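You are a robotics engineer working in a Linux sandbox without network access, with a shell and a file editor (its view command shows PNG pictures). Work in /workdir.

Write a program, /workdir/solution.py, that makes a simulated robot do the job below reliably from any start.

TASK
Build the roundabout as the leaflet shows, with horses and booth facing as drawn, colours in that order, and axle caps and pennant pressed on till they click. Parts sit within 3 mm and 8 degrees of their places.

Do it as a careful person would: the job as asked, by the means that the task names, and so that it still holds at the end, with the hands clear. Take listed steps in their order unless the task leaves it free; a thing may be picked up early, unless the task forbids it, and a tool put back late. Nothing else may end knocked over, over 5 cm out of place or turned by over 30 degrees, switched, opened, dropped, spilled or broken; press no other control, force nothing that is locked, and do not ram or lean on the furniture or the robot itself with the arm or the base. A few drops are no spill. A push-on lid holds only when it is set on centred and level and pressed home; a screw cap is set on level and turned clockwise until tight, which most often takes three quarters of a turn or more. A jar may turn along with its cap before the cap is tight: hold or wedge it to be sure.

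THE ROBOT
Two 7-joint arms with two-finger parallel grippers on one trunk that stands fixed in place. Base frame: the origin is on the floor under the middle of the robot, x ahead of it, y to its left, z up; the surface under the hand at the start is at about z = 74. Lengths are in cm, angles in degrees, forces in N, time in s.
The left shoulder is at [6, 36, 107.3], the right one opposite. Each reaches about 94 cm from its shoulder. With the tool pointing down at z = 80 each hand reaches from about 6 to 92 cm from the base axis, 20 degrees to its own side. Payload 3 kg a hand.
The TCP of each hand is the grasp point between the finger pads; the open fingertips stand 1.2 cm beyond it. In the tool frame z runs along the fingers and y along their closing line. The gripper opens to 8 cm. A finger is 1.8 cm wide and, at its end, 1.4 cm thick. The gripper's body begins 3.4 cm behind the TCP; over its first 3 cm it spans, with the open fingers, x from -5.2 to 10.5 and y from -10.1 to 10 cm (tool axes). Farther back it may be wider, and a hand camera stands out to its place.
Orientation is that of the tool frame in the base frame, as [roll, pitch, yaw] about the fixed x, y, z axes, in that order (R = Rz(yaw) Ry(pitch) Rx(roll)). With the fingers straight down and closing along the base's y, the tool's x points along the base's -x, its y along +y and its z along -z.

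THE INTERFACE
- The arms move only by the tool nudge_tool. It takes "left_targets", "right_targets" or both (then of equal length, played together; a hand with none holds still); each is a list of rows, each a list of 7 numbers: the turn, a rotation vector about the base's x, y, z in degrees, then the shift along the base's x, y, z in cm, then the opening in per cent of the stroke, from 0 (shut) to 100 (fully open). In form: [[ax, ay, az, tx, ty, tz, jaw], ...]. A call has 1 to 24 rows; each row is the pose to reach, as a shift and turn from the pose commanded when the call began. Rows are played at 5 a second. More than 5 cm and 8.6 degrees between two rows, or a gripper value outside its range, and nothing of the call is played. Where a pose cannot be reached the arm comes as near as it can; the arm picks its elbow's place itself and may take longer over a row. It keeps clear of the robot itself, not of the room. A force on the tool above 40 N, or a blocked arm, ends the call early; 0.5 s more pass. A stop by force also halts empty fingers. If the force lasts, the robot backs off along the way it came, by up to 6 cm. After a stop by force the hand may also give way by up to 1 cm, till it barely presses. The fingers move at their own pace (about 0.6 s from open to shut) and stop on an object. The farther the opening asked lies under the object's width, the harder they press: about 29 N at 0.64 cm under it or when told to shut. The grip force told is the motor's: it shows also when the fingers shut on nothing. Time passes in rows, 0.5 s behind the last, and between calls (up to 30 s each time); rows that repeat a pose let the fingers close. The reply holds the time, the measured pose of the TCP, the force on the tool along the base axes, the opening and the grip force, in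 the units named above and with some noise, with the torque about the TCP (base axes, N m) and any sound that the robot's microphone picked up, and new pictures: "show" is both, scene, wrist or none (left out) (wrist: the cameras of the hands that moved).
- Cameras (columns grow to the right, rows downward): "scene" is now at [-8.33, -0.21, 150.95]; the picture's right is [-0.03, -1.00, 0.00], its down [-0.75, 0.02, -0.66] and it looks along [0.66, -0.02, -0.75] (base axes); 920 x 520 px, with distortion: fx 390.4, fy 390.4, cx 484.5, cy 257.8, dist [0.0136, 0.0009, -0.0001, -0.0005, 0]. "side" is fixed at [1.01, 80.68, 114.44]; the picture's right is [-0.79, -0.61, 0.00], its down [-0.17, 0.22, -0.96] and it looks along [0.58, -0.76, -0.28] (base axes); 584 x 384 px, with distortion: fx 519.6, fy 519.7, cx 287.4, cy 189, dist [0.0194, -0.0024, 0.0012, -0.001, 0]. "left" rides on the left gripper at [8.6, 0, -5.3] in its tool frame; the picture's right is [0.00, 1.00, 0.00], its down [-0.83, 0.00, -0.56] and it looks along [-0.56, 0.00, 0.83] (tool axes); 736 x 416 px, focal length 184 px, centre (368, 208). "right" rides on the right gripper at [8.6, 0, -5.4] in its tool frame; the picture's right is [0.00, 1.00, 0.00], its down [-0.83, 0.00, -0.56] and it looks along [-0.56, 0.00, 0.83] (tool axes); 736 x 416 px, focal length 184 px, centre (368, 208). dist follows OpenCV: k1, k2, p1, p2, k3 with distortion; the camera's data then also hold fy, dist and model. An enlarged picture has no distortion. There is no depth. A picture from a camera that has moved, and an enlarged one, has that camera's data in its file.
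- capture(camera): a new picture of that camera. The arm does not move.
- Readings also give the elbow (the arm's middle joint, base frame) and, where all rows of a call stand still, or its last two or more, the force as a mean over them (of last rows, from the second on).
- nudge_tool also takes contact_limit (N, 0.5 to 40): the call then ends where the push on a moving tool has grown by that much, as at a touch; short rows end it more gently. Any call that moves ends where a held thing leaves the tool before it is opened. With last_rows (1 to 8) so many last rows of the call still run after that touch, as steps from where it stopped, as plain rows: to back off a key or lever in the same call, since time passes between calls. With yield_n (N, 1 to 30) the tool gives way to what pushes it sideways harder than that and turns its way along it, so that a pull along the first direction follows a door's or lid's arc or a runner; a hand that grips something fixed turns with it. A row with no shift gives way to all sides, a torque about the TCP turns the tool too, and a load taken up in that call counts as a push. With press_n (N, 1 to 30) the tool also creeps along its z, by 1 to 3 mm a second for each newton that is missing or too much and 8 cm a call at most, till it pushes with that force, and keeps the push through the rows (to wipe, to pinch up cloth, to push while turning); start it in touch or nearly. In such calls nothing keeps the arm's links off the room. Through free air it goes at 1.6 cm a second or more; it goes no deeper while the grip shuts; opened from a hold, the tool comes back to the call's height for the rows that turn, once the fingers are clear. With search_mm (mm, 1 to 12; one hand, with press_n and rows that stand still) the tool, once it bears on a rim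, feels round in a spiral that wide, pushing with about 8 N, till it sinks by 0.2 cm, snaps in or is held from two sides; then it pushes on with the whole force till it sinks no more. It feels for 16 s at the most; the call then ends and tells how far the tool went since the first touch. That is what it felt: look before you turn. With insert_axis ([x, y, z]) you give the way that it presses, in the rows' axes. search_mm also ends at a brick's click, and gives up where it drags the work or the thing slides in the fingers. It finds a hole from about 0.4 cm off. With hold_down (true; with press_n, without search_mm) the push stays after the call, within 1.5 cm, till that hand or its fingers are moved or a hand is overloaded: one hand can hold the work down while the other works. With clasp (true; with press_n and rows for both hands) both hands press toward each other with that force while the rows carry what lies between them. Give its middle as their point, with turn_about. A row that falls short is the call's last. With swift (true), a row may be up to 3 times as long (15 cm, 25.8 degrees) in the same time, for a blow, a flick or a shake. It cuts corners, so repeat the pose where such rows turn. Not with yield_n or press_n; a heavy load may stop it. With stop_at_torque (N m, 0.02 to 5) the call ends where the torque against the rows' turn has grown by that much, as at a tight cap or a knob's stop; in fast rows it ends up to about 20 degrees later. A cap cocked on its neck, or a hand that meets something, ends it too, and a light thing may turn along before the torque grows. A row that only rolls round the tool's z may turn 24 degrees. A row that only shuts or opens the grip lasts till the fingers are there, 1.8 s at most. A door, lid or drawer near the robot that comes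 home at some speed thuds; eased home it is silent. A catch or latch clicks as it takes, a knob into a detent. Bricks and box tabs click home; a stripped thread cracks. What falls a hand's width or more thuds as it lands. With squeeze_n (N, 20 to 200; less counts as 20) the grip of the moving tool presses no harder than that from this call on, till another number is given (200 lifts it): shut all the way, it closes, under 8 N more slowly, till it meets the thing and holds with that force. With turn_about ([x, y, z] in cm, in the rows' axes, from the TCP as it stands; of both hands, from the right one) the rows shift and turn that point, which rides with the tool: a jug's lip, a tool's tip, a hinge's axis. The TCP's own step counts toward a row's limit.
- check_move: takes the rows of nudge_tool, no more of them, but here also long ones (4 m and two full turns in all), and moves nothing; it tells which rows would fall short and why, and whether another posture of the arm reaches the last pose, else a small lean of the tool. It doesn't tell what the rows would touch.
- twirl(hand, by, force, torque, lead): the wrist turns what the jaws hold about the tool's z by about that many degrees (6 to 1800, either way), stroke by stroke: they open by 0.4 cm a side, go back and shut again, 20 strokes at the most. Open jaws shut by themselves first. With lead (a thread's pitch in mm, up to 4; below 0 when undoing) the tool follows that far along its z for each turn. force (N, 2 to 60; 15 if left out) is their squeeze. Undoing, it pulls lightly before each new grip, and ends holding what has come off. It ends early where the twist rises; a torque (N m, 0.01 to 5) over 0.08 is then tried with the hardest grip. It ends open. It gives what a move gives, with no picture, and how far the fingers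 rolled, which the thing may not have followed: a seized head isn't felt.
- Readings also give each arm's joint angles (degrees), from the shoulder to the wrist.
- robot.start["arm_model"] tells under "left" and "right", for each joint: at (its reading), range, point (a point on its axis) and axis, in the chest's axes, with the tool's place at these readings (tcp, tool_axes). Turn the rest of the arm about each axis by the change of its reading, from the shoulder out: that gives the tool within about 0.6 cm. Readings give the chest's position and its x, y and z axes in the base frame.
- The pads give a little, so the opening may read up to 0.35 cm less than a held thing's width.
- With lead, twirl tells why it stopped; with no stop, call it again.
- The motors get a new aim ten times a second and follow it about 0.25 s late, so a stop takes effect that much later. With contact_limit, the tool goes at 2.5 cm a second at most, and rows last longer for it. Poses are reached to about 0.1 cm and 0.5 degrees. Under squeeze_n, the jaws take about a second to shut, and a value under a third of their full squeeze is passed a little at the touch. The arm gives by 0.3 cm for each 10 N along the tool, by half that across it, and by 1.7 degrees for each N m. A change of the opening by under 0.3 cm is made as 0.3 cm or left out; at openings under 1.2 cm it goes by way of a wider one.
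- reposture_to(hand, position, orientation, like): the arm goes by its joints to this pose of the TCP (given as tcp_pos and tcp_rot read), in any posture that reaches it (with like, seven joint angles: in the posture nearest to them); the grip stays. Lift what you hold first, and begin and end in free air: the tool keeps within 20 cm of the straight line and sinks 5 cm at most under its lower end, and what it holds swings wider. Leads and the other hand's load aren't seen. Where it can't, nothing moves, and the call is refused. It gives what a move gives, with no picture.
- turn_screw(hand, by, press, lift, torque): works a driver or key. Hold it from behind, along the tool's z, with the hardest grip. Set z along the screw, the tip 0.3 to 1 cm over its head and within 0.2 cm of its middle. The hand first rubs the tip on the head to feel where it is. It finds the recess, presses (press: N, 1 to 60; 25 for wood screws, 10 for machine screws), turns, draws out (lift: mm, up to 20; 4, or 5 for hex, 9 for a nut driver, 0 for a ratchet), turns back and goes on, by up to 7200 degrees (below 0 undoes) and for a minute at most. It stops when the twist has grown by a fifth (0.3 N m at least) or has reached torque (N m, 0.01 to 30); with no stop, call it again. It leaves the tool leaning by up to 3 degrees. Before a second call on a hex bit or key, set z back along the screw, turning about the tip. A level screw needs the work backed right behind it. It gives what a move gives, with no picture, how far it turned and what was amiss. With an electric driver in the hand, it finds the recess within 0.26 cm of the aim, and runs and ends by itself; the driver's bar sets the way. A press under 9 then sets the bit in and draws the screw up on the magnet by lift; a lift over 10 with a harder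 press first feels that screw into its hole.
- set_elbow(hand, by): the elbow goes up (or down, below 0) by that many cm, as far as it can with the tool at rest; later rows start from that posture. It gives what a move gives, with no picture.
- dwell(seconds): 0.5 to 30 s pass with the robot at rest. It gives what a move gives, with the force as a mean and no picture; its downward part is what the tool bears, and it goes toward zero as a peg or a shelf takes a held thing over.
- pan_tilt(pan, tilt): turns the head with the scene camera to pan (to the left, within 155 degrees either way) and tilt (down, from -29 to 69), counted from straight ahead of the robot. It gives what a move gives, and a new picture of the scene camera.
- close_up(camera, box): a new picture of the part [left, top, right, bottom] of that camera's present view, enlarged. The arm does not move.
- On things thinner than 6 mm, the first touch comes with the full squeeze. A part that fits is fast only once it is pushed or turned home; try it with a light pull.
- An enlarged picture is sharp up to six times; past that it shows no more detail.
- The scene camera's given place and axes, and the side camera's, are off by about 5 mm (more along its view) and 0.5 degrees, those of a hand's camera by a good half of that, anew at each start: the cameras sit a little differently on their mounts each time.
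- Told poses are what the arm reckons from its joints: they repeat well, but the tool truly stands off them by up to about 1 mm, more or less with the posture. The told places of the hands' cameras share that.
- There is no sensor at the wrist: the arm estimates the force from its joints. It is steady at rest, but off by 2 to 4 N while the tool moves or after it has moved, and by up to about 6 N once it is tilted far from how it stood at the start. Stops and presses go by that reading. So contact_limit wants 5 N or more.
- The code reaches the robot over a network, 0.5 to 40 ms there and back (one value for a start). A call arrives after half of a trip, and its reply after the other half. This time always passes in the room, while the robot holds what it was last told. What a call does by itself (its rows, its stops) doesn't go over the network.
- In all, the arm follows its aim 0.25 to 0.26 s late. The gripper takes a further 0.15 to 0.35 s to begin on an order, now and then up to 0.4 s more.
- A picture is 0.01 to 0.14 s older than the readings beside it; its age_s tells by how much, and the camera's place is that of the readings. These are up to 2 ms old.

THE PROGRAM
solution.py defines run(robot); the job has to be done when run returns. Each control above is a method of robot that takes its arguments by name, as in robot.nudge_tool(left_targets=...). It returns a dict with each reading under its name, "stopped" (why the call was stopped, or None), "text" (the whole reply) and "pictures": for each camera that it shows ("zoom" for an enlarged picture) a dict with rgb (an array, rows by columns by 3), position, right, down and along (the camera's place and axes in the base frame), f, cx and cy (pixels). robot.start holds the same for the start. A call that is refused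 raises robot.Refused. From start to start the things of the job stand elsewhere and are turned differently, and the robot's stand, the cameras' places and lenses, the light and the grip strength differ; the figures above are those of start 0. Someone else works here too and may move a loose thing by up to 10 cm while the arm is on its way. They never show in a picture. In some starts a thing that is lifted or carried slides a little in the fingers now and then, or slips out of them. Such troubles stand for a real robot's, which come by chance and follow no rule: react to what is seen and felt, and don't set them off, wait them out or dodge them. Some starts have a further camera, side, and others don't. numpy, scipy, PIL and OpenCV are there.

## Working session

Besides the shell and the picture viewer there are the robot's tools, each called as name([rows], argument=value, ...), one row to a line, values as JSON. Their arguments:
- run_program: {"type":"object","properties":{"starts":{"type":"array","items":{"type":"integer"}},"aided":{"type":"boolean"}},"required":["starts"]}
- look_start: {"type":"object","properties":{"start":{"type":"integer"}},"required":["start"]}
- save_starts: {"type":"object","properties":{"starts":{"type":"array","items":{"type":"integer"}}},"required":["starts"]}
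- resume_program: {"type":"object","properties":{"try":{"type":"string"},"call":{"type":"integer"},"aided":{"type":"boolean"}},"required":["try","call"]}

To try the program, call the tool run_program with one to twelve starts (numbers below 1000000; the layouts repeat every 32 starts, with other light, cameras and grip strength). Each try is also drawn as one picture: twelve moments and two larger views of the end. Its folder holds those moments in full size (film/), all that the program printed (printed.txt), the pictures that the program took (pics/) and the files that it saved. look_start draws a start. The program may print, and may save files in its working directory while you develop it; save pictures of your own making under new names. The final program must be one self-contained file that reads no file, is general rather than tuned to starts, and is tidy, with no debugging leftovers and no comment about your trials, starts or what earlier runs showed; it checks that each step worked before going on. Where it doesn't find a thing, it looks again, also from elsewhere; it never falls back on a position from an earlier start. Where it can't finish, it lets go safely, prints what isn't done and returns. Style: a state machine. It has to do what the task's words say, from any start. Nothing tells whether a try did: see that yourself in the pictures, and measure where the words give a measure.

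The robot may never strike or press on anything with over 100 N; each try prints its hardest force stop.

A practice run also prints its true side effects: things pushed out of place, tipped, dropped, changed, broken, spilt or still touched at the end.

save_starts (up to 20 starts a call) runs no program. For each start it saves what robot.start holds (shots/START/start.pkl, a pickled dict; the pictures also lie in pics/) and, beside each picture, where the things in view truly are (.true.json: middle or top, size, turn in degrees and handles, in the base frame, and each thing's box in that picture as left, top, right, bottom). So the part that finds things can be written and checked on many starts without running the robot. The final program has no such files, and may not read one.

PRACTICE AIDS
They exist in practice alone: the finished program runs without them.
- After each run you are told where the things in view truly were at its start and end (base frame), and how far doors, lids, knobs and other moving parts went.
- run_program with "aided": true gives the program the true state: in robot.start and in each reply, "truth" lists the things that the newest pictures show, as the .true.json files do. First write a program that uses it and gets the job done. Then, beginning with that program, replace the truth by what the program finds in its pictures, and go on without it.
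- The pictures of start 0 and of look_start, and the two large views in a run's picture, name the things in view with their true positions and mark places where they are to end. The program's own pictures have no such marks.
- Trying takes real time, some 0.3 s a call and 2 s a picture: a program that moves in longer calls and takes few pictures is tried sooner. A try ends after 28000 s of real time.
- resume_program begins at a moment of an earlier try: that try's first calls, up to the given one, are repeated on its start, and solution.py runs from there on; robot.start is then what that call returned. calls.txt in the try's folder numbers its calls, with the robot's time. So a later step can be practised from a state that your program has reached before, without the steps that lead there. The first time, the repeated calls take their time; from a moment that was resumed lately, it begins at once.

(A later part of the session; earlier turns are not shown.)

run_program(starts=[231593,725786,797881,535419,464919,122995,920402,446870,398398,559773], aided=false)

```text
start 231593: the program ran to its end; ended at 1023 s after 704 calls; force stops 0; side effects: none; picture: runs/041_start231593/film.png
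truly, at the start (base frame, cm): thrust collar middle [76.0, -2.9, 74.4], turned 34.0 degrees; large gear middle [48.1, 29.7, 75.2], turned -71.0 degrees; idler gear middle [73.0, -30.1, 74.5], turned 16.0 degrees; red crank wheel middle [48.2, 15.2, 75.5], turned -169.0 degrees; pay booth middle [59.9, -7.6, 76.1], turned -77.0 degrees; roundabout deck middle [74.7, 28.7, 75.0], turned 92.0 degrees; red horse middle [69.9, -35.6, 75.9], turned 179.0 degrees; teal horse middle [79.9, 7.9, 75.9], turned -147.0 degrees; yellow horse middle [57.8, -22.9, 75.9], turned -61.0 degrees; red horse middle [54.0, 13.3, 75.9], turned -123.0 degrees; teal horse middle [54.4, -9.1, 75.9], turned -165.0 degrees; yellow horse middle [67.6, -18.7, 75.9], turned -103.0 degrees; purple striped drum middle [48.6, 1.4, 75.1], turned 28.0 degrees; red striped drum middle [63.1, -16.3, 75.1], turned 146.0 degrees; striped canopy middle [91.9, -31.0, 75.3], turned -61.0 degrees; axle cap middle [66.3, -9.3, 74.5], turned -78.0 degrees
truly, at the end (base frame, cm): thrust collar middle [64.7, 8.0, 76.4], turned -40.0 degrees; large gear middle [64.7, 8.0, 78.0], turned -89.0 degrees; idler gear middle [64.7, 2.5, 77.3], turned -180.0 degrees; red crank wheel middle [64.7, -0.6, 78.3], turned -91.0 degrees; pay booth middle [69.1, -0.3, 78.1], turned -90.0 degrees; roundabout deck middle [64.7, 8.0, 80.2], turned -90.0 degrees; red horse middle [69.3, 8.1, 81.3], turned 90.0 degrees; teal horse middle [62.4, 4.0, 81.3], turned -29.0 degrees; yellow horse middle [67.1, 4.0, 81.3], turned 31.0 degrees; red horse middle [60.1, 7.9, 81.3], turned -89.0 degrees; teal horse middle [66.9, 12.0, 81.3], turned 151.0 degrees; yellow horse middle [62.3, 12.0, 81.3], turned -149.0 degrees; purple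 striped drum middle [64.7, 8.0, 82.3], turned -90.0 degrees; red striped drum middle [64.7, 8.0, 84.5], turned 30.0 degrees; striped canopy middle [64.7, 8.0, 86.9], turned 0.0 degrees; axle cap middle [64.7, -0.6, 78.5], turned -79.0 degrees
The roundabout is built.

start 725786: the program ran to its end; ended at 1509 s after 908 calls; force stops 1, the hardest at 40 N; side effects: none; picture: runs/041_start725786/film.png
truly, at the start (base frame, cm): thrust collar middle [69.8, 20.0, 74.4], turned -2.0 degrees; large gear middle [56.7, 19.6, 75.2], turned 2.0 degrees; idler gear middle [54.5, 0.9, 74.5], turned 119.0 degrees; red crank wheel middle [79.7, -11.4, 75.5], turned 26.0 degrees; pay booth middle [60.2, -35.9, 76.1], turned 18.0 degrees; roundabout deck middle [77.7, 31.5, 75.0], turned -19.0 degrees; red horse middle [84.6, 6.8, 75.9], turned 101.0 degrees; teal horse middle [78.2, -34.5, 75.9], turned 130.0 degrees; yellow horse middle [48.3, -3.6, 75.9], turned -96.0 degrees; red horse middle [79.4, -6.5, 75.9], turned 3.0 degrees; teal horse middle [48.5, 7.2, 75.9], turned 19.0 degrees; yellow horse middle [56.7, -14.8, 75.9], turned -112.0 degrees; purple striped drum middle [55.1, -28.7, 75.1], turned 145.0 degrees; red striped drum middle [86.0, -13.8, 75.1], turned 179.0 degrees; striped canopy middle [72.6, -23.7, 75.3], turned -113.0 degrees; axle cap middle [56.8, 6.9, 74.5], turned -154.0 degrees
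truly, at the end (base frame, cm): thrust collar middle [69.5, 8.2, 76.4], turned -42.0 degrees; large gear middle [69.5, 8.3, 78.0], turned -152.0 degrees; idler gear middle [69.5, 2.8, 77.3], turned -1.0 degrees; red crank wheel middle [69.4, -0.3, 78.3], turned -90.0 degrees; pay booth middle [73.8, -0.1, 78.1], turned -91.0 degrees; roundabout deck middle [69.5, 8.2, 80.2], turned 149.0 degrees; red horse middle [65.0, 8.2, 81.3], turned -91.0 degrees; teal horse middle [71.9, 12.2, 81.3], turned 149.0 degrees; yellow horse middle [71.8, 4.2, 81.3], turned 29.0 degrees; red horse middle [74.1, 8.2, 81.3], turned 89.0 degrees; teal horse middle [67.2, 4.3, 81.3], turned -31.0 degrees; yellow horse middle [67.2, 12.3, 81.3], turned -151.0 degrees; purple striped drum middle [69.5, 8.3, 82.3], turned 149.0 degrees; red striped drum middle [69.6, 8.3, 84.5], turned -151.0 degrees; striped canopy middle [69.5, 8.3, 86.9], turned 134.0 degrees; axle cap middle [69.4, 2.8, 78.5], turned 110.0 degrees
The thrust collar slipped out of the fingers.
The teal horse slipped out of the fingers.
The teal horse slipped out of the fingers.
The roundabout is built.

start 797881: the program ran to its end; ended at 1033 s after 689 calls; force stops 0; side effects: none; picture: runs/041_start797881/film.png
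truly, at the start (base frame, cm): thrust collar middle [77.4, 8.8, 74.4], turned 74.0 degrees; large gear middle [78.3, 17.2, 75.2], turned -99.0 degrees; idler gear middle [48.7, -2.5, 74.5], turned 179.0 degrees; red crank wheel middle [52.7, 4.4, 75.5], turned -179.0 degrees; pay booth middle [67.3, -22.3, 76.1], turned -100.0 degrees; roundabout deck middle [72.0, 31.1, 75.0], turned -72.0 degrees; red horse middle [63.1, 18.3, 75.9], turned -24.0 degrees; teal horse middle [55.9, -8.7, 75.9], turned -121.0 degrees; yellow horse middle [79.1, -2.0, 75.9], turned -99.0 degrees; red horse middle [71.4, -32.6, 75.9], turned -36.0 degrees; teal horse middle [63.4, -11.7, 75.9], turned 128.0 degrees; yellow horse middle [44.7, -13.5, 75.9], turned 120.0 degrees; purple striped drum middle [74.4, -15.3, 75.1], turned 137.0 degrees; red striped drum middle [33.7, -13.7, 75.1], turned 45.0 degrees; striped canopy middle [85.0, -28.0, 75.3], turned 41.0 degrees; axle cap middle [49.8, 15.5, 74.5], turned 78.0 degrees
truly, at the end (base frame, cm): thrust collar middle [64.7, 8.0, 76.4], turned -11.0 degrees; large gear middle [64.7, 8.0, 78.0], turned -30.0 degrees; idler gear middle [64.7, 2.6, 77.3], turned 91.0 degrees; red crank wheel middle [64.7, -0.6, 78.3], turned -89.0 degrees; pay booth middle [69.1, -0.3, 78.1], turned -90.0 degrees; roundabout deck middle [64.7, 8.0, 80.2], turned -30.0 degrees; red horse middle [60.1, 8.0, 81.3], turned -90.0 degrees; teal horse middle [62.5, 3.9, 81.3], turned -30.0 degrees; yellow horse middle [62.4, 11.9, 81.3], turned -150.0 degrees; red horse middle [69.3, 8.1, 81.3], turned 90.0 degrees; teal horse middle [67.0, 12.0, 81.3], turned 150.0 degrees; yellow horse middle [67.1, 4.0, 81.3], turned 30.0 degrees; purple striped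 drum middle [64.7, 8.0, 82.3], turned -30.0 degrees; red striped drum middle [64.7, 8.0, 84.5], turned -30.0 degrees; striped canopy middle [64.7, 8.0, 86.9], turned -45.0 degrees; axle cap middle [64.7, 2.5, 78.5], turned 109.0 degrees
The axle cap slipped out of the fingers.
The canopy slipped out of the fingers.
The roundabout is built.

start 535419: the program did not end by itself; ended at 44 s after 37 calls; force stops 0; side effects: none; picture: runs/041_start535419/film.png
truly, at the start (base frame, cm): thrust collar middle [79.7, -2.5, 74.4], turned -177.0 degrees; large gear middle [43.3, 23.5, 75.2], turned -142.0 degrees; idler gear middle [77.2, 11.5, 74.5], turned 76.0 degrees; red crank wheel middle [78.2, -18.7, 75.5], turned -109.0 degrees; pay booth middle [51.8, -8.0, 76.1], turned 10.0 degrees; roundabout deck middle [68.1, 29.3, 75.0], turned 160.0 degrees; red horse middle [49.6, 12.2, 75.9], turned 3.0 degrees; teal horse middle [75.1, -6.6, 75.9], turned 170.0 degrees; yellow horse middle [45.9, -10.4, 75.9], turned 153.0 degrees; red horse middle [71.7, -19.4, 75.9], turned -71.0 degrees; teal horse middle [57.0, -20.0, 75.9], turned 102.0 degrees; yellow horse middle [49.8, -15.8, 75.9], turned 97.0 degrees; purple striped drum middle [65.2, -7.7, 75.1], turned -84.0 degrees; red striped drum middle [63.5, -21.3, 75.1], turned 47.0 degrees; striped canopy middle [88.1, -27.1, 75.3], turned -92.0 degrees; axle cap middle [55.2, 18.8, 74.5], turned -75.0 degrees
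truly, at the end (base frame, cm): thrust collar middle [79.7, -2.5, 74.4], turned -177.0 degrees; large gear middle [43.3, 23.5, 75.2], turned -142.0 degrees; idler gear middle [77.2, 11.5, 74.5], turned 76.0 degrees; red crank wheel middle [78.2, -18.7, 75.5], turned -109.0 degrees; pay booth middle [51.8, -8.0, 76.1], turned 10.0 degrees; roundabout deck middle [68.1, 29.3, 75.0], turned 160.0 degrees; red horse middle [49.6, 12.2, 75.9], turned 3.0 degrees; teal horse middle [75.1, -6.6, 75.9], turned 170.0 degrees; yellow horse middle [45.9, -10.4, 75.9], turned 153.0 degrees; red horse middle [71.7, -19.4, 75.9], turned -71.0 degrees; teal horse middle [57.0, -20.0, 75.9], turned 102.0 degrees; yellow horse middle [49.8, -15.8, 75.9], turned 97.0 degrees; purple striped drum middle [65.2, -7.7, 75.1], turned -84.0 degrees; red striped drum middle [63.5, -21.3, 75.1], turned 47.0 degrees; striped canopy middle [88.1, -27.1, 75.3], turned -92.0 degrees; axle cap middle [55.2, 18.8, 74.5], turned -75.0 degrees

start 464919: the program ran to its end; ended at 1043 s after 692 calls; force stops 0; side effects: none; picture: runs/041_start464919/film.png
truly, at the start (base frame, cm): thrust collar middle [73.7, 18.5, 74.4], turned 98.0 degrees; large gear middle [44.1, 3.0, 75.2], turned -43.0 degrees; idler gear middle [48.5, 28.3, 74.5], turned -114.0 degrees; red crank wheel middle [54.2, 6.7, 75.5], turned 1.0 degrees; pay booth middle [54.1, -12.0, 76.1], turned 34.0 degrees; roundabout deck middle [64.5, 30.8, 75.0], turned 80.0 degrees; red horse middle [68.6, -10.5, 75.9], turned 57.0 degrees; teal horse middle [79.8, 12.4, 75.9], turned 52.0 degrees; yellow horse middle [33.9, -1.6, 75.9], turned 17.0 degrees; red horse middle [66.6, -24.3, 75.9],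 turned -75.0 degrees; teal horse middle [70.3, -5.9, 75.9], turned 19.0 degrees; yellow horse middle [43.1, -12.2, 75.9], turned 122.0 degrees; purple striped drum middle [80.1, 6.6, 75.1], turned -145.0 degrees; red striped drum middle [80.6, -3.3, 75.1], turned -142.0 degrees; striped canopy middle [81.3, -30.5, 75.3], turned -109.0 degrees; axle cap middle [65.2, -16.3, 74.5], turned 19.0 degrees
truly, at the end (base frame, cm): thrust collar middle [64.7, 8.0, 76.4], turned -114.0 degrees; large gear middle [64.7, 8.0, 78.0], turned -150.0 degrees; idler gear middle [64.7, 2.5, 77.3], turned 180.0 degrees; red crank wheel middle [64.7, -0.6, 78.3], turned -90.0 degrees; pay booth middle [69.1, -0.3, 78.1], turned -90.0 degrees; roundabout deck middle [64.7, 8.0, 80.2], turned 149.0 degrees; red horse middle [60.1, 8.0, 81.3], turned -90.0 degrees; teal horse middle [62.4, 4.1, 81.3], turned -31.0 degrees; yellow horse middle [67.0, 4.1, 81.3], turned 30.0 degrees; red horse middle [69.3, 8.1, 81.3], turned 89.0 degrees; teal horse middle [67.0, 12.0, 81.3], turned 149.0 degrees; yellow horse middle [62.3, 12.0, 81.3], turned -151.0 degrees; purple striped drum middle [64.7, 8.0, 82.3], turned -150.0 degrees; red striped drum middle [64.7, 8.0, 84.5], turned -30.0 degrees; striped canopy middle [64.7, 8.0, 86.9], turned -90.0 degrees; axle cap middle [64.7, 2.5, 78.5], turned -100.0 degrees
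The deck slipped out of the fingers.
The roundabout is built.

start 122995: the program ran to its end; ended at 836 s after 545 calls; force stops 0; side effects: none; picture: runs/041_start122995/film.png
truly, at the start (base frame, cm): thrust collar middle [53.5, 16.6, 74.4], turned -133.0 degrees; large gear middle [48.8, 7.1, 75.2], turned 85.0 degrees; idler gear middle [60.9, 23.5, 74.5], turned 147.0 degrees; red crank wheel middle [61.0, -36.4, 75.5], turned -15.0 degrees; pay booth middle [78.1, -11.3, 76.1], turned -31.0 degrees; roundabout deck middle [73.9, 26.3, 75.0], turned 68.0 degrees; red horse middle [51.1, -0.5, 75.9], turned -34.0 degrees; teal horse middle [62.2, -11.7, 75.9], turned 158.0 degrees; yellow horse middle [64.7, -6.3, 75.9], turned 75.0 degrees; red horse middle [71.8, -7.1, 75.9], turned -90.0 degrees; teal horse middle [47.2, -10.3, 75.9], turned -82.0 degrees; yellow horse middle [63.1, -26.4, 75.9], turned -17.0 degrees; purple striped drum middle [81.1, -5.6, 75.1], turned 69.0 degrees; red striped drum middle [68.6, -13.4, 75.1], turned -18.0 degrees; striped canopy middle [77.5, -26.9, 75.3], turned -93.0 degrees; axle cap middle [77.8, 13.6, 74.5], turned 54.0 degrees
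truly, at the end (base frame, cm): thrust collar middle [64.7, 8.0, 76.4], turned 18.0 degrees; large gear middle [64.7, 8.0, 78.0], turned 90.0 degrees; idler gear middle [64.7, 2.5, 77.3], turned 180.0 degrees; red crank wheel middle [64.7, -0.6, 78.3], turned -90.0 degrees; pay booth middle [69.1, -0.3, 78.1], turned -89.0 degrees; roundabout deck middle [64.7, 8.0, 80.2], turned -89.0 degrees; red horse middle [69.3, 8.0, 81.3], turned 91.0 degrees; teal horse middle [62.5, 3.9, 81.3], turned -30.0 degrees; yellow horse middle [62.3, 11.9, 81.3], turned -150.0 degrees; red horse middle [60.1, 7.9, 81.3], turned -91.0 degrees; teal horse middle [66.9, 12.0, 81.3], turned 151.0 degrees; yellow horse middle [67.1, 4.1, 81.3], turned 31.0 degrees; purple striped drum middle [64.7, 8.0, 82.3], turned 150.0 degrees; red striped drum middle [64.7, 8.0, 84.5], turned -30.0 degrees; striped canopy middle [64.7, 8.0, 86.9], turned -135.0 degrees; axle cap middle [64.7, -0.6, 78.5], turned 158.0 degrees
The roundabout is built.

start 920402: the program ran to its end; ended at 887 s after 575 calls; force stops 0; side effects: none; picture: runs/041_start920402/film.png
truly, at the start (base frame, cm): thrust collar middle [69.8, 34.6, 74.4], turned -103.0 degrees; large gear middle [53.0, 16.0, 75.2], turned -61.0 degrees; idler gear middle [83.5, -6.2, 74.5], turned -80.0 degrees; red crank wheel middle [58.9, -8.7, 75.5], turned -94.0 degrees; pay booth middle [62.1, 16.5, 76.1], turned 10.0 degrees; roundabout deck middle [73.2, 24.4, 75.0], turned 87.0 degrees; red horse middle [53.1, -16.3, 75.9], turned -157.0 degrees; teal horse middle [57.9, -18.0, 75.9], turned -100.0 degrees; yellow horse middle [73.7, -12.2, 75.9], turned 84.0 degrees; red horse middle [83.8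, 21.5, 75.9], turned -90.0 degrees; teal horse middle [64.0, 8.1, 75.9], turned 164.0 degrees; yellow horse middle [89.3, -34.1, 75.9], turned -37.0 degrees; purple striped drum middle [72.1, -23.6, 75.1], turned 18.0 degrees; red striped drum middle [82.6, -12.3, 75.1], turned 125.0 degrees; striped canopy middle [78.2, -38.0, 75.3], turned 110.0 degrees; axle cap middle [77.9, -14.8, 74.5], turned -21.0 degrees
truly, at the end (base frame, cm): thrust collar middle [74.7, 8.0, 76.4], turned -117.0 degrees; large gear middle [74.7, 8.0, 78.0], turned -90.0 degrees; idler gear middle [74.7, 2.5, 77.3], turned -90.0 degrees; red crank wheel middle [74.7, -0.6, 78.3], turned -90.0 degrees; pay booth middle [79.1, -0.3, 78.1], turned 89.0 degrees; roundabout deck middle [74.7, 8.0, 80.2], turned -150.0 degrees; red horse middle [79.4, 8.1, 81.3], turned 90.0 degrees; teal horse middle [72.5, 4.0, 81.3], turned -30.0 degrees; yellow horse middle [77.1, 4.1, 81.3], turned 30.0 degrees; red horse middle [70.1, 8.0, 81.3], turned -90.0 degrees; teal horse middle [77.0, 12.1, 81.3], turned 150.0 degrees; yellow horse middle [72.4, 12.0, 81.3], turned -150.0 degrees; purple striped drum middle [74.7, 8.0, 82.3], turned 150.0 degrees; red striped drum middle [74.7, 8.0, 84.5], turned 150.0 degrees; striped canopy middle [74.7, 8.0, 86.9], turned -135.0 degrees; axle cap middle [74.7, 2.5, 78.5], turned -7.0 degrees
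The roundabout is built.

start 446870: the program ran to its end; ended at 1039 s after 682 calls; force stops 0; side effects: none; picture: runs/041_start446870/film.png
truly, at the start (base frame, cm): thrust collar middle [61.3, -15.3, 74.4], turned 5.0 degrees; large gear middle [46.4, 28.1, 75.2], turned 83.0 degrees; idler gear middle [58.7, 27.1, 74.5], turned -93.0 degrees; red crank wheel middle [51.8, 6.6, 75.5], turned -139.0 degrees; pay booth middle [70.5, -9.5, 76.1], turned -31.0 degrees; roundabout deck middle [71.3, 24.8, 75.0], turned -112.0 degrees; red horse middle [44.7, -21.8, 75.9], turned -93.0 degrees; teal horse middle [42.9, -8.9, 75.9], turned 139.0 degrees; yellow horse middle [77.7, 4.6, 75.9], turned -158.0 degrees; red horse middle [61.9, -6.0, 75.9], turned -3.0 degrees; teal horse middle [77.2, -9.0, 75.9], turned 38.0 degrees; yellow horse middle [79.2, -3.8, 75.9], turned 125.0 degrees; purple striped drum middle [56.1, -16.5, 75.1], turned 45.0 degrees; red striped drum middle [77.9, -20.5, 75.1], turned 118.0 degrees; striped canopy middle [85.6, -31.6, 75.3], turned 178.0 degrees; axle cap middle [62.9, -30.6, 74.5], turned 128.0 degrees
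truly, at the end (base frame, cm): thrust collar middle [64.7, 8.0, 76.4], turned -160.0 degrees; large gear middle [64.7, 8.0, 78.0], turned -90.0 degrees; idler gear middle [64.7, 2.5, 77.3], turned -90.0 degrees; red crank wheel middle [64.7, -0.6, 78.3], turned -90.0 degrees; pay booth middle [69.1, -0.3, 78.1], turned -90.0 degrees; roundabout deck middle [64.7, 8.0, 80.2], turned -150.0 degrees; red horse middle [69.3, 8.1, 81.3], turned 90.0 degrees; teal horse middle [66.9, 12.0, 81.3], turned 150.0 degrees; yellow horse middle [62.4, 12.0, 81.3], turned -150.0 degrees; red horse middle [60.1, 7.9, 81.3], turned -90.0 degrees; teal horse middle [62.5, 4.0, 81.3], turned -30.0 degrees; yellow horse middle [67.1, 4.1, 81.3], turned 30.0 degrees; purple striped drum middle [64.7, 8.0, 82.3], turned -150.0 degrees; red striped drum middle [64.7, 8.0, 84.5], turned -90.0 degrees; striped canopy middle [64.7, 8.0, 86.9], turned 90.0 degrees; axle cap middle [64.7, -0.6, 78.5], turned 51.0 degrees
The yellow horse slipped out of the fingers.
The roundabout is built.

start 398398: the program ran to its end; ended at 1161 s after 744 calls; force stops 0; side effects: none; picture: runs/041_start398398/film.png
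truly, at the start (base frame, cm): thrust collar middle [51.7, 21.5, 74.4], turned -9.0 degrees; large gear middle [77.8, 5.2, 75.2], turned -179.0 degrees; idler gear middle [69.2, -14.1, 74.5], turned 141.0 degrees; red crank wheel middle [59.0, 17.0, 75.5], turned -76.0 degrees; pay booth middle [50.3, -6.5, 76.1], turned 75.0 degrees; roundabout deck middle [72.8, 21.5, 75.0], turned -126.0 degrees; red horse middle [81.3, -10.3, 75.9], turned -136.0 degrees; teal horse middle [50.3, -24.2, 75.9], turned 45.0 degrees; yellow horse middle [61.9, -24.0, 75.9], turned -156.0 degrees; red horse middle [80.7, -18.8, 75.9], turned 151.0 degrees; teal horse middle [54.7, -29.7, 75.9], turned 4.0 degrees; yellow horse middle [53.2, -16.6, 75.9], turned 103.0 degrees; purple striped drum middle [75.6, -17.3, 75.1], turned -95.0 degrees; red striped drum middle [56.8, -37.2, 75.1], turned 150.0 degrees; striped canopy middle [86.0, -36.7, 75.3], turned -139.0 degrees; axle cap middle [41.2, -2.9, 74.5], turned 84.0 degrees
truly, at the end (base frame, cm): thrust collar middle [64.7, 3.0, 76.4], turned 141.0 degrees; large gear middle [64.7, 3.0, 78.0], turned 150.0 degrees; idler gear middle [64.7, -2.5, 77.3], turned 0.0 degrees; red crank wheel middle [64.7, -5.6, 78.3], turned -90.0 degrees; pay booth middle [69.1, -5.3, 78.1], turned -90.0 degrees; roundabout deck middle [64.7, 3.0, 80.2], turned -150.0 degrees; red horse middle [69.3, 3.0, 81.3], turned 90.0 degrees; teal horse middle [67.0, 7.0, 81.3], turned 150.0 degrees; yellow horse middle [62.4, 7.0, 81.3], turned -151.0 degrees; red horse middle [60.1, 3.0, 81.3], turned -91.0 degrees; teal horse middle [62.4, -1.0, 81.3], turned -30.0 degrees; yellow horse middle [67.1, -1.0, 81.3], turned 30.0 degrees; purple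 striped drum middle [64.7, 3.0, 82.3], turned 30.0 degrees; red striped drum middle [64.7, 3.0, 84.5], turned 89.0 degrees; striped canopy middle [64.7, 3.0, 86.9], turned 134.0 degrees; axle cap middle [64.7, -2.5, 78.5], turned -39.0 degrees
The red horse slipped out of the fingers.
The yellow horse slipped out of the fingers.
The roundabout is built.

start 559773: the program ran to its end; ended at 911 s after 596 calls; force stops 0; side effects: none; picture: runs/041_start559773/film.png
truly, at the start (base frame, cm): thrust collar middle [79.6, 8.8, 74.4], turned -74.0 degrees; large gear middle [77.7, -4.0, 75.2], turned -22.0 degrees; idler gear middle [46.1, 10.0, 74.5], turned 79.0 degrees; red crank wheel middle [40.0, -33.1, 75.5], turned 135.0 degrees; pay booth middle [49.8, -5.8, 76.1], turned 24.0 degrees; roundabout deck middle [56.1, 18.0, 75.0], turned 0.0 degrees; red horse middle [57.6, -28.2, 75.9], turned 86.0 degrees; teal horse middle [58.5, -17.2, 75.9], turned -160.0 degrees; yellow horse middle [68.1, -17.9, 75.9], turned -95.0 degrees; red horse middle [74.4, -20.2, 75.9], turned 104.0 degrees; teal horse middle [69.2, -40.0, 75.9], turned -159.0 degrees; yellow horse middle [78.9, -22.5, 75.9], turned 30.0 degrees; purple striped drum middle [77.7, -12.0, 75.1], turned 53.0 degrees; red striped drum middle [53.2, -26.0, 75.1], turned 134.0 degrees; striped canopy middle [72.7, -49.5, 75.3], turned -173.0 degrees; axle cap middle [48.8, -16.0, 74.5], turned 94.0 degrees
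truly, at the end (base frame, cm): thrust collar middle [64.7, -2.0, 76.4], turned -179.0 degrees; large gear middle [64.7, -2.0, 78.0], turned -150.0 degrees; idler gear middle [64.7, -7.5, 77.3], turned -90.0 degrees; red crank wheel middle [64.7, -10.6, 78.3], turned -90.0 degrees; pay booth middle [69.1, -10.3, 78.1], turned -90.0 degrees; roundabout deck middle [64.7, -2.0, 80.2], turned 90.0 degrees; red horse middle [60.1, -2.0, 81.3], turned -90.0 degrees; teal horse middle [62.5, -5.9, 81.3], turned -30.0 degrees; yellow horse middle [62.4, 2.0, 81.3], turned -150.0 degrees; red horse middle [69.3, -1.9, 81.3], turned 90.0 degrees; teal horse middle [67.0, 2.0, 81.3], turned 150.0 degrees; yellow horse middle [67.0, -5.9, 81.3], turned 30.0 degrees; purple striped drum middle [64.7, -2.0, 82.3], turned 30.0 degrees; red striped drum middle [64.7, -2.0, 84.5], turned 150.0 degrees; striped canopy middle [64.7, -2.0, 86.9], turned 90.0 degrees; axle cap middle [64.7, -7.5, 78.5], turned 4.0 degrees
The roundabout is built.
```

```bash
cd /workdir/runs/041_start535419; ls -la . | head -20; cat printed.txt | tail -20; tail -5 calls.txt; ls -la --time-style=full-iso pics | tail -3; ls -lad --time-style=full-iso ../041_*/calls.txt; ls -la --time-style=full-iso ../041_*/solution.py | cut -c30-; nproc; free -g; ulimit -a | grep -i "mem\|cpu"
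```

```text
total 1268
drwxr-xr-x   4 agent agent    4096 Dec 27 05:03 .
drwxr-xr-x 131 agent agent    4096 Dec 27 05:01 ..
-rw-r--r--   1 agent agent     745 Jan  1  1970 calls.txt
drwxr-xr-x   2 agent agent    4096 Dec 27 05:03 film
-rw-r--r--   1 agent agent 1158340 Jan  1  1970 film.png
drwxr-xr-x   2 agent agent    4096 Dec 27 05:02 pics
-rw-r--r--   1 agent agent       0 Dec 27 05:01 printed.txt
-rw-r--r--   1 agent agent  116158 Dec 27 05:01 solution.py
33 40.3 s reposture_to
34 40.3 s close_up
35 41.1 s nudge_tool
36 43.6 s reposture_to
37 43.6 s close_up
-rw-r--r-- 1 agent agent 468494 1970-01-01 00:00:00.000000000 +0000 040_zoom.png
-rw-r--r-- 1 agent agent    192 1970-01-01 00:00:00.000000000 +0000 043_zoom.json
-rw-r--r-- 1 agent agent 476342 1970-01-01 00:00:00.000000000 +0000 043_zoom.png
-rw-r--r-- 1 agent agent 12200 1970-01-01 00:00:00.000000000 +0000 ../041_start122995/calls.txt
-rw-r--r-- 1 agent agent 15848 1970-01-01 00:00:00.000000000 +0000 ../041_start231593/calls.txt
-rw-r--r-- 1 agent agent 16884 1970-01-01 00:00:00.000000000 +0000 ../041_start398398/calls.txt
-rw-r--r-- 1 agent agent 15363 1970-01-01 00:00:00.000000000 +0000 ../041_start446870/calls.txt
-rw-r--r-- 1 agent agent 15555 1970-01-01 00:00:00.000000000 +0000 ../041_start464919/calls.txt
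-rw-r--r-- 1 agent agent   745 1970-01-01 00:00:00.000000000 +0000 ../041_start535419/calls.txt
-rw-r--r-- 1 agent agent 13397 1970-01-01 00:00:00.000000000 +0000 ../041_start559773/calls.txt
-rw-r--r-- 1 agent agent 20876 1970-01-01 00:00:00.000000000 +0000 ../041_start725786/calls.txt
-rw-r--r-- 1 agent agent 15550 1970-01-01 00:00:00.000000000 +0000 ../041_start797881/calls.txt
-rw-r--r-- 1 agent agent 12897 1970-01-01 00:00:00.000000000 +0000 ../041_start920402/calls.txt
58 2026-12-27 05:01:25.108897044 +0000 ../041_start122995/solution.py
58 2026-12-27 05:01:24.853979009 +0000 ../041_start231593/solution.py
58 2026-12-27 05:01:22.389788116 +0000 ../041_start398398/solution.py
58 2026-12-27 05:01:01.347157620 +0000 ../041_start446870/solution.py
58 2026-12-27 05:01:01.881328089 +0000 ../041_start464919/solution.py
58 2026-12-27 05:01:01.471951843 +0000 ../041_start535419/solution.py
58 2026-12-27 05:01:49.067226666 +0000 ../041_start559773/solution.py
58 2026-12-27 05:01:01.695584550 +0000 ../041_start725786/solution.py
58 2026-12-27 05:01:49.586132775 +0000 ../041_start797881/solution.py
58 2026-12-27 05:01:23.933752334 +0000 ../041_start920402/solution.py
2
               total        used        free      shared  buff/cache   available
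Mem:               3           0           3           0           0           3
Swap:              0           0           0
max locked memory           (kbytes, -l) 8192
max memory size             (kbytes, -m) unlimited
cpu time                   (seconds, -t) unlimited
virtual memory              (kbytes, -v) unlimited
```

```bash
cd /workdir/runs/041_start920402; ls pics | grep png | head -50 | tr '\n' ' '; python - <<'E'
import cv2,glob,numpy as np
fs=sorted(glob.glob('pics/*_zoom.png'))
fs=[f for f in fs if int(f[5:8])>42][:16]
ims=[cv2.resize(cv2.imread(f)[::-1,::-1],(460,260)) for f in fs]
for im,f in zip(ims,fs): cv2.putText(im,f[5:8],(4,18),0,.6,(0,255,255),2)
while len(ims)%4: ims.append(ims[0]*0)
cv2.imwrite('/workdir/dev/s1.png',np.vstack([np.hstack(ims[i:i+4]) for i in range(0,len(ims),4)]))
E
```

```text
000_left.png 000_right.png 000_scene.png 000_side.png 006_scene.png 007_zoom.png 008_zoom.png 009_zoom.png 010_zoom.png 011_zoom.png 012_zoom.png 016_zoom.png 020_zoom.png 023_zoom.png 027_zoom.png 033_zoom.png 037_zoom.png 040_zoom.png 044_zoom.png 053_zoom.png 059_zoom.png 065_zoom.png 073_zoom.png 083_zoom.png 088_zoom.png 094_zoom.png 099_zoom.png 112_zoom.png 113_zoom.png 117_zoom.png 121_zoom.png 129_zoom.png 135_zoom.png 140_zoom.png 141_zoom.png 151_zoom.png 158_zoom.png 163_zoom.png 169_zoom.png 170_zoom.png 180_zoom.png 188_zoom.png 194_zoom.png 199_zoom.png 200_zoom.png 209_zoom.png 215_zoom.png 221_zoom.png 226_zoom.png 227_zoom.png 
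```

View /workdir/dev/s1.png

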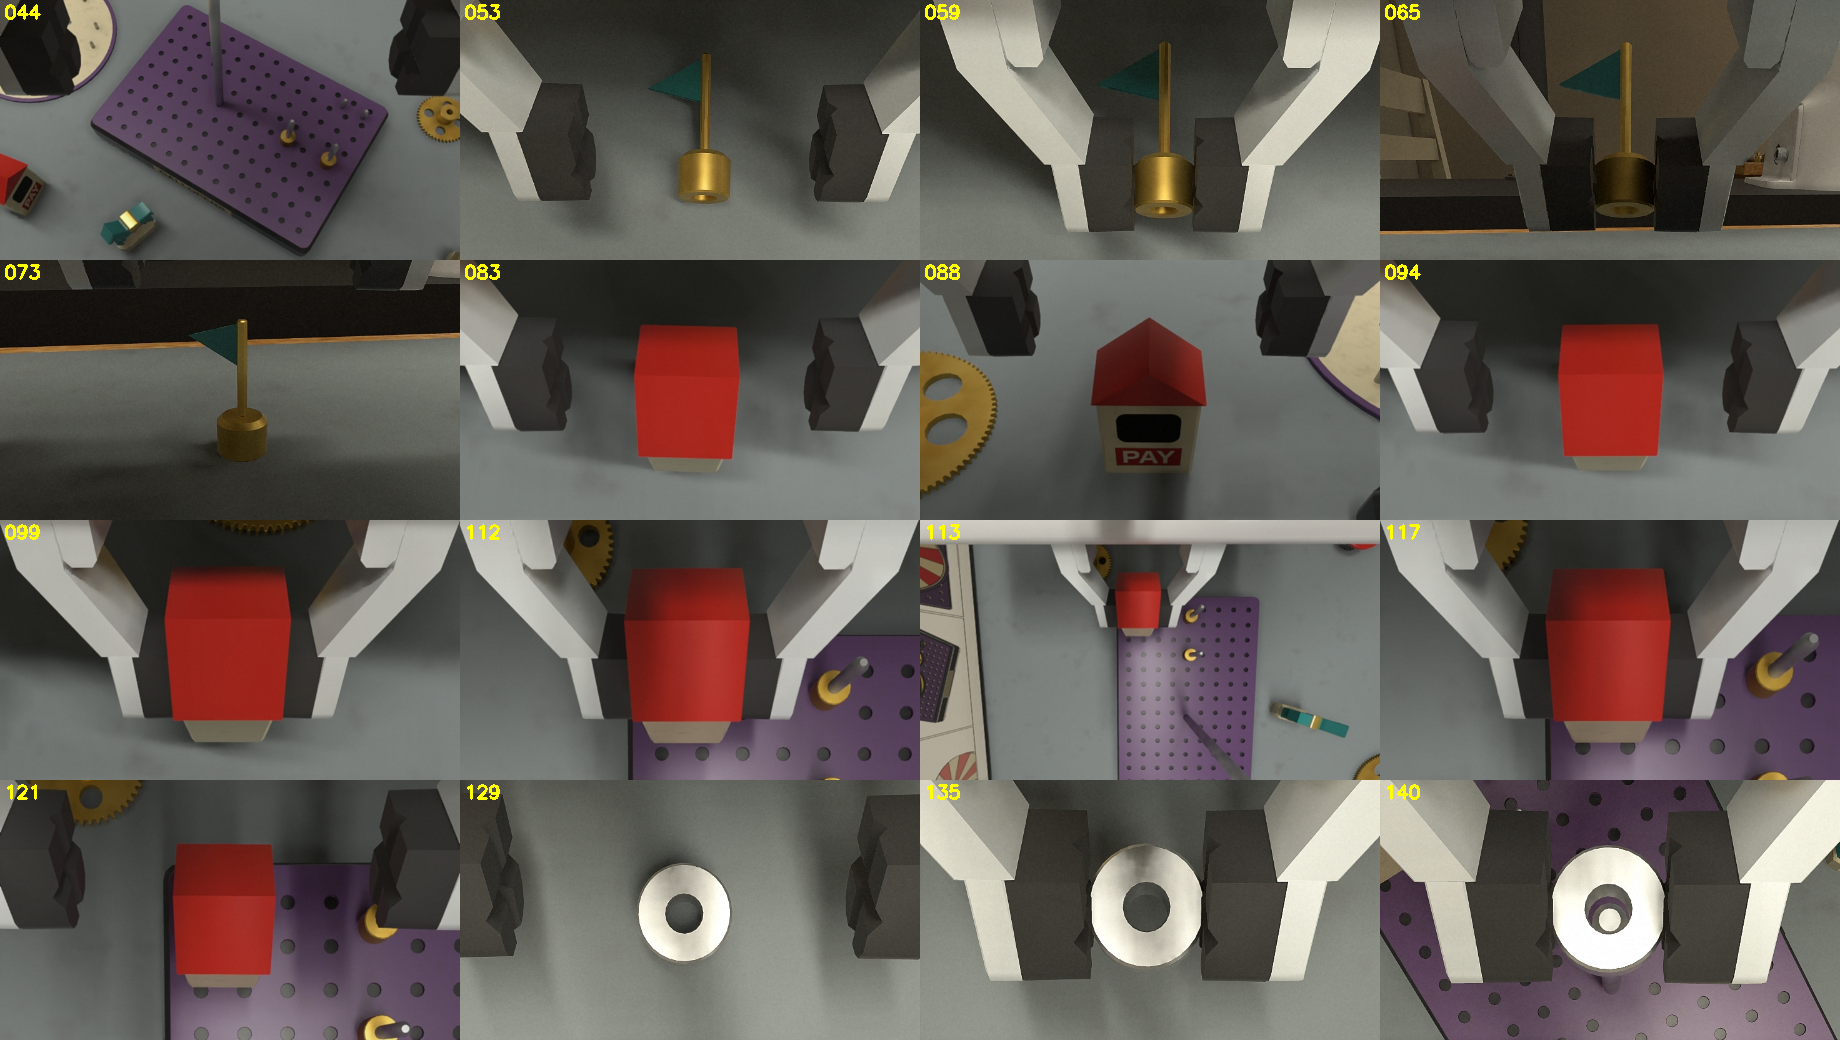

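```bash
cd /workdir/dev; wc -l src/*; cat build.sh; ls /workdir/runs | tail -15; free -m; nproc
```

```text
   233 src/a_geometry.py
   225 src/b_parts.py
   266 src/c_fit.py
    29 src/d_scene.py
   333 src/e_find.py
   179 src/f_arm.py
    95 src/g_relief.py
   387 src/h_plan.py
   617 src/j_job.py
  2364 total
#!/bin/bash
# usage: build.sh [extra files...]
cd /workdir/dev; cat src/[a-x]_*.py "$@" > ../solution.py
040_start109
040_start125
040_start127
040_start138
040_start98
041_start122995
041_start231593
041_start398398
041_start446870
041_start464919
041_start535419
041_start559773
041_start725786
041_start797881
041_start920402
               total        used        free      shared  buff/cache   available
Mem:            3984         389        3176          13         671        3595
Swap:              0           0           0
2
```

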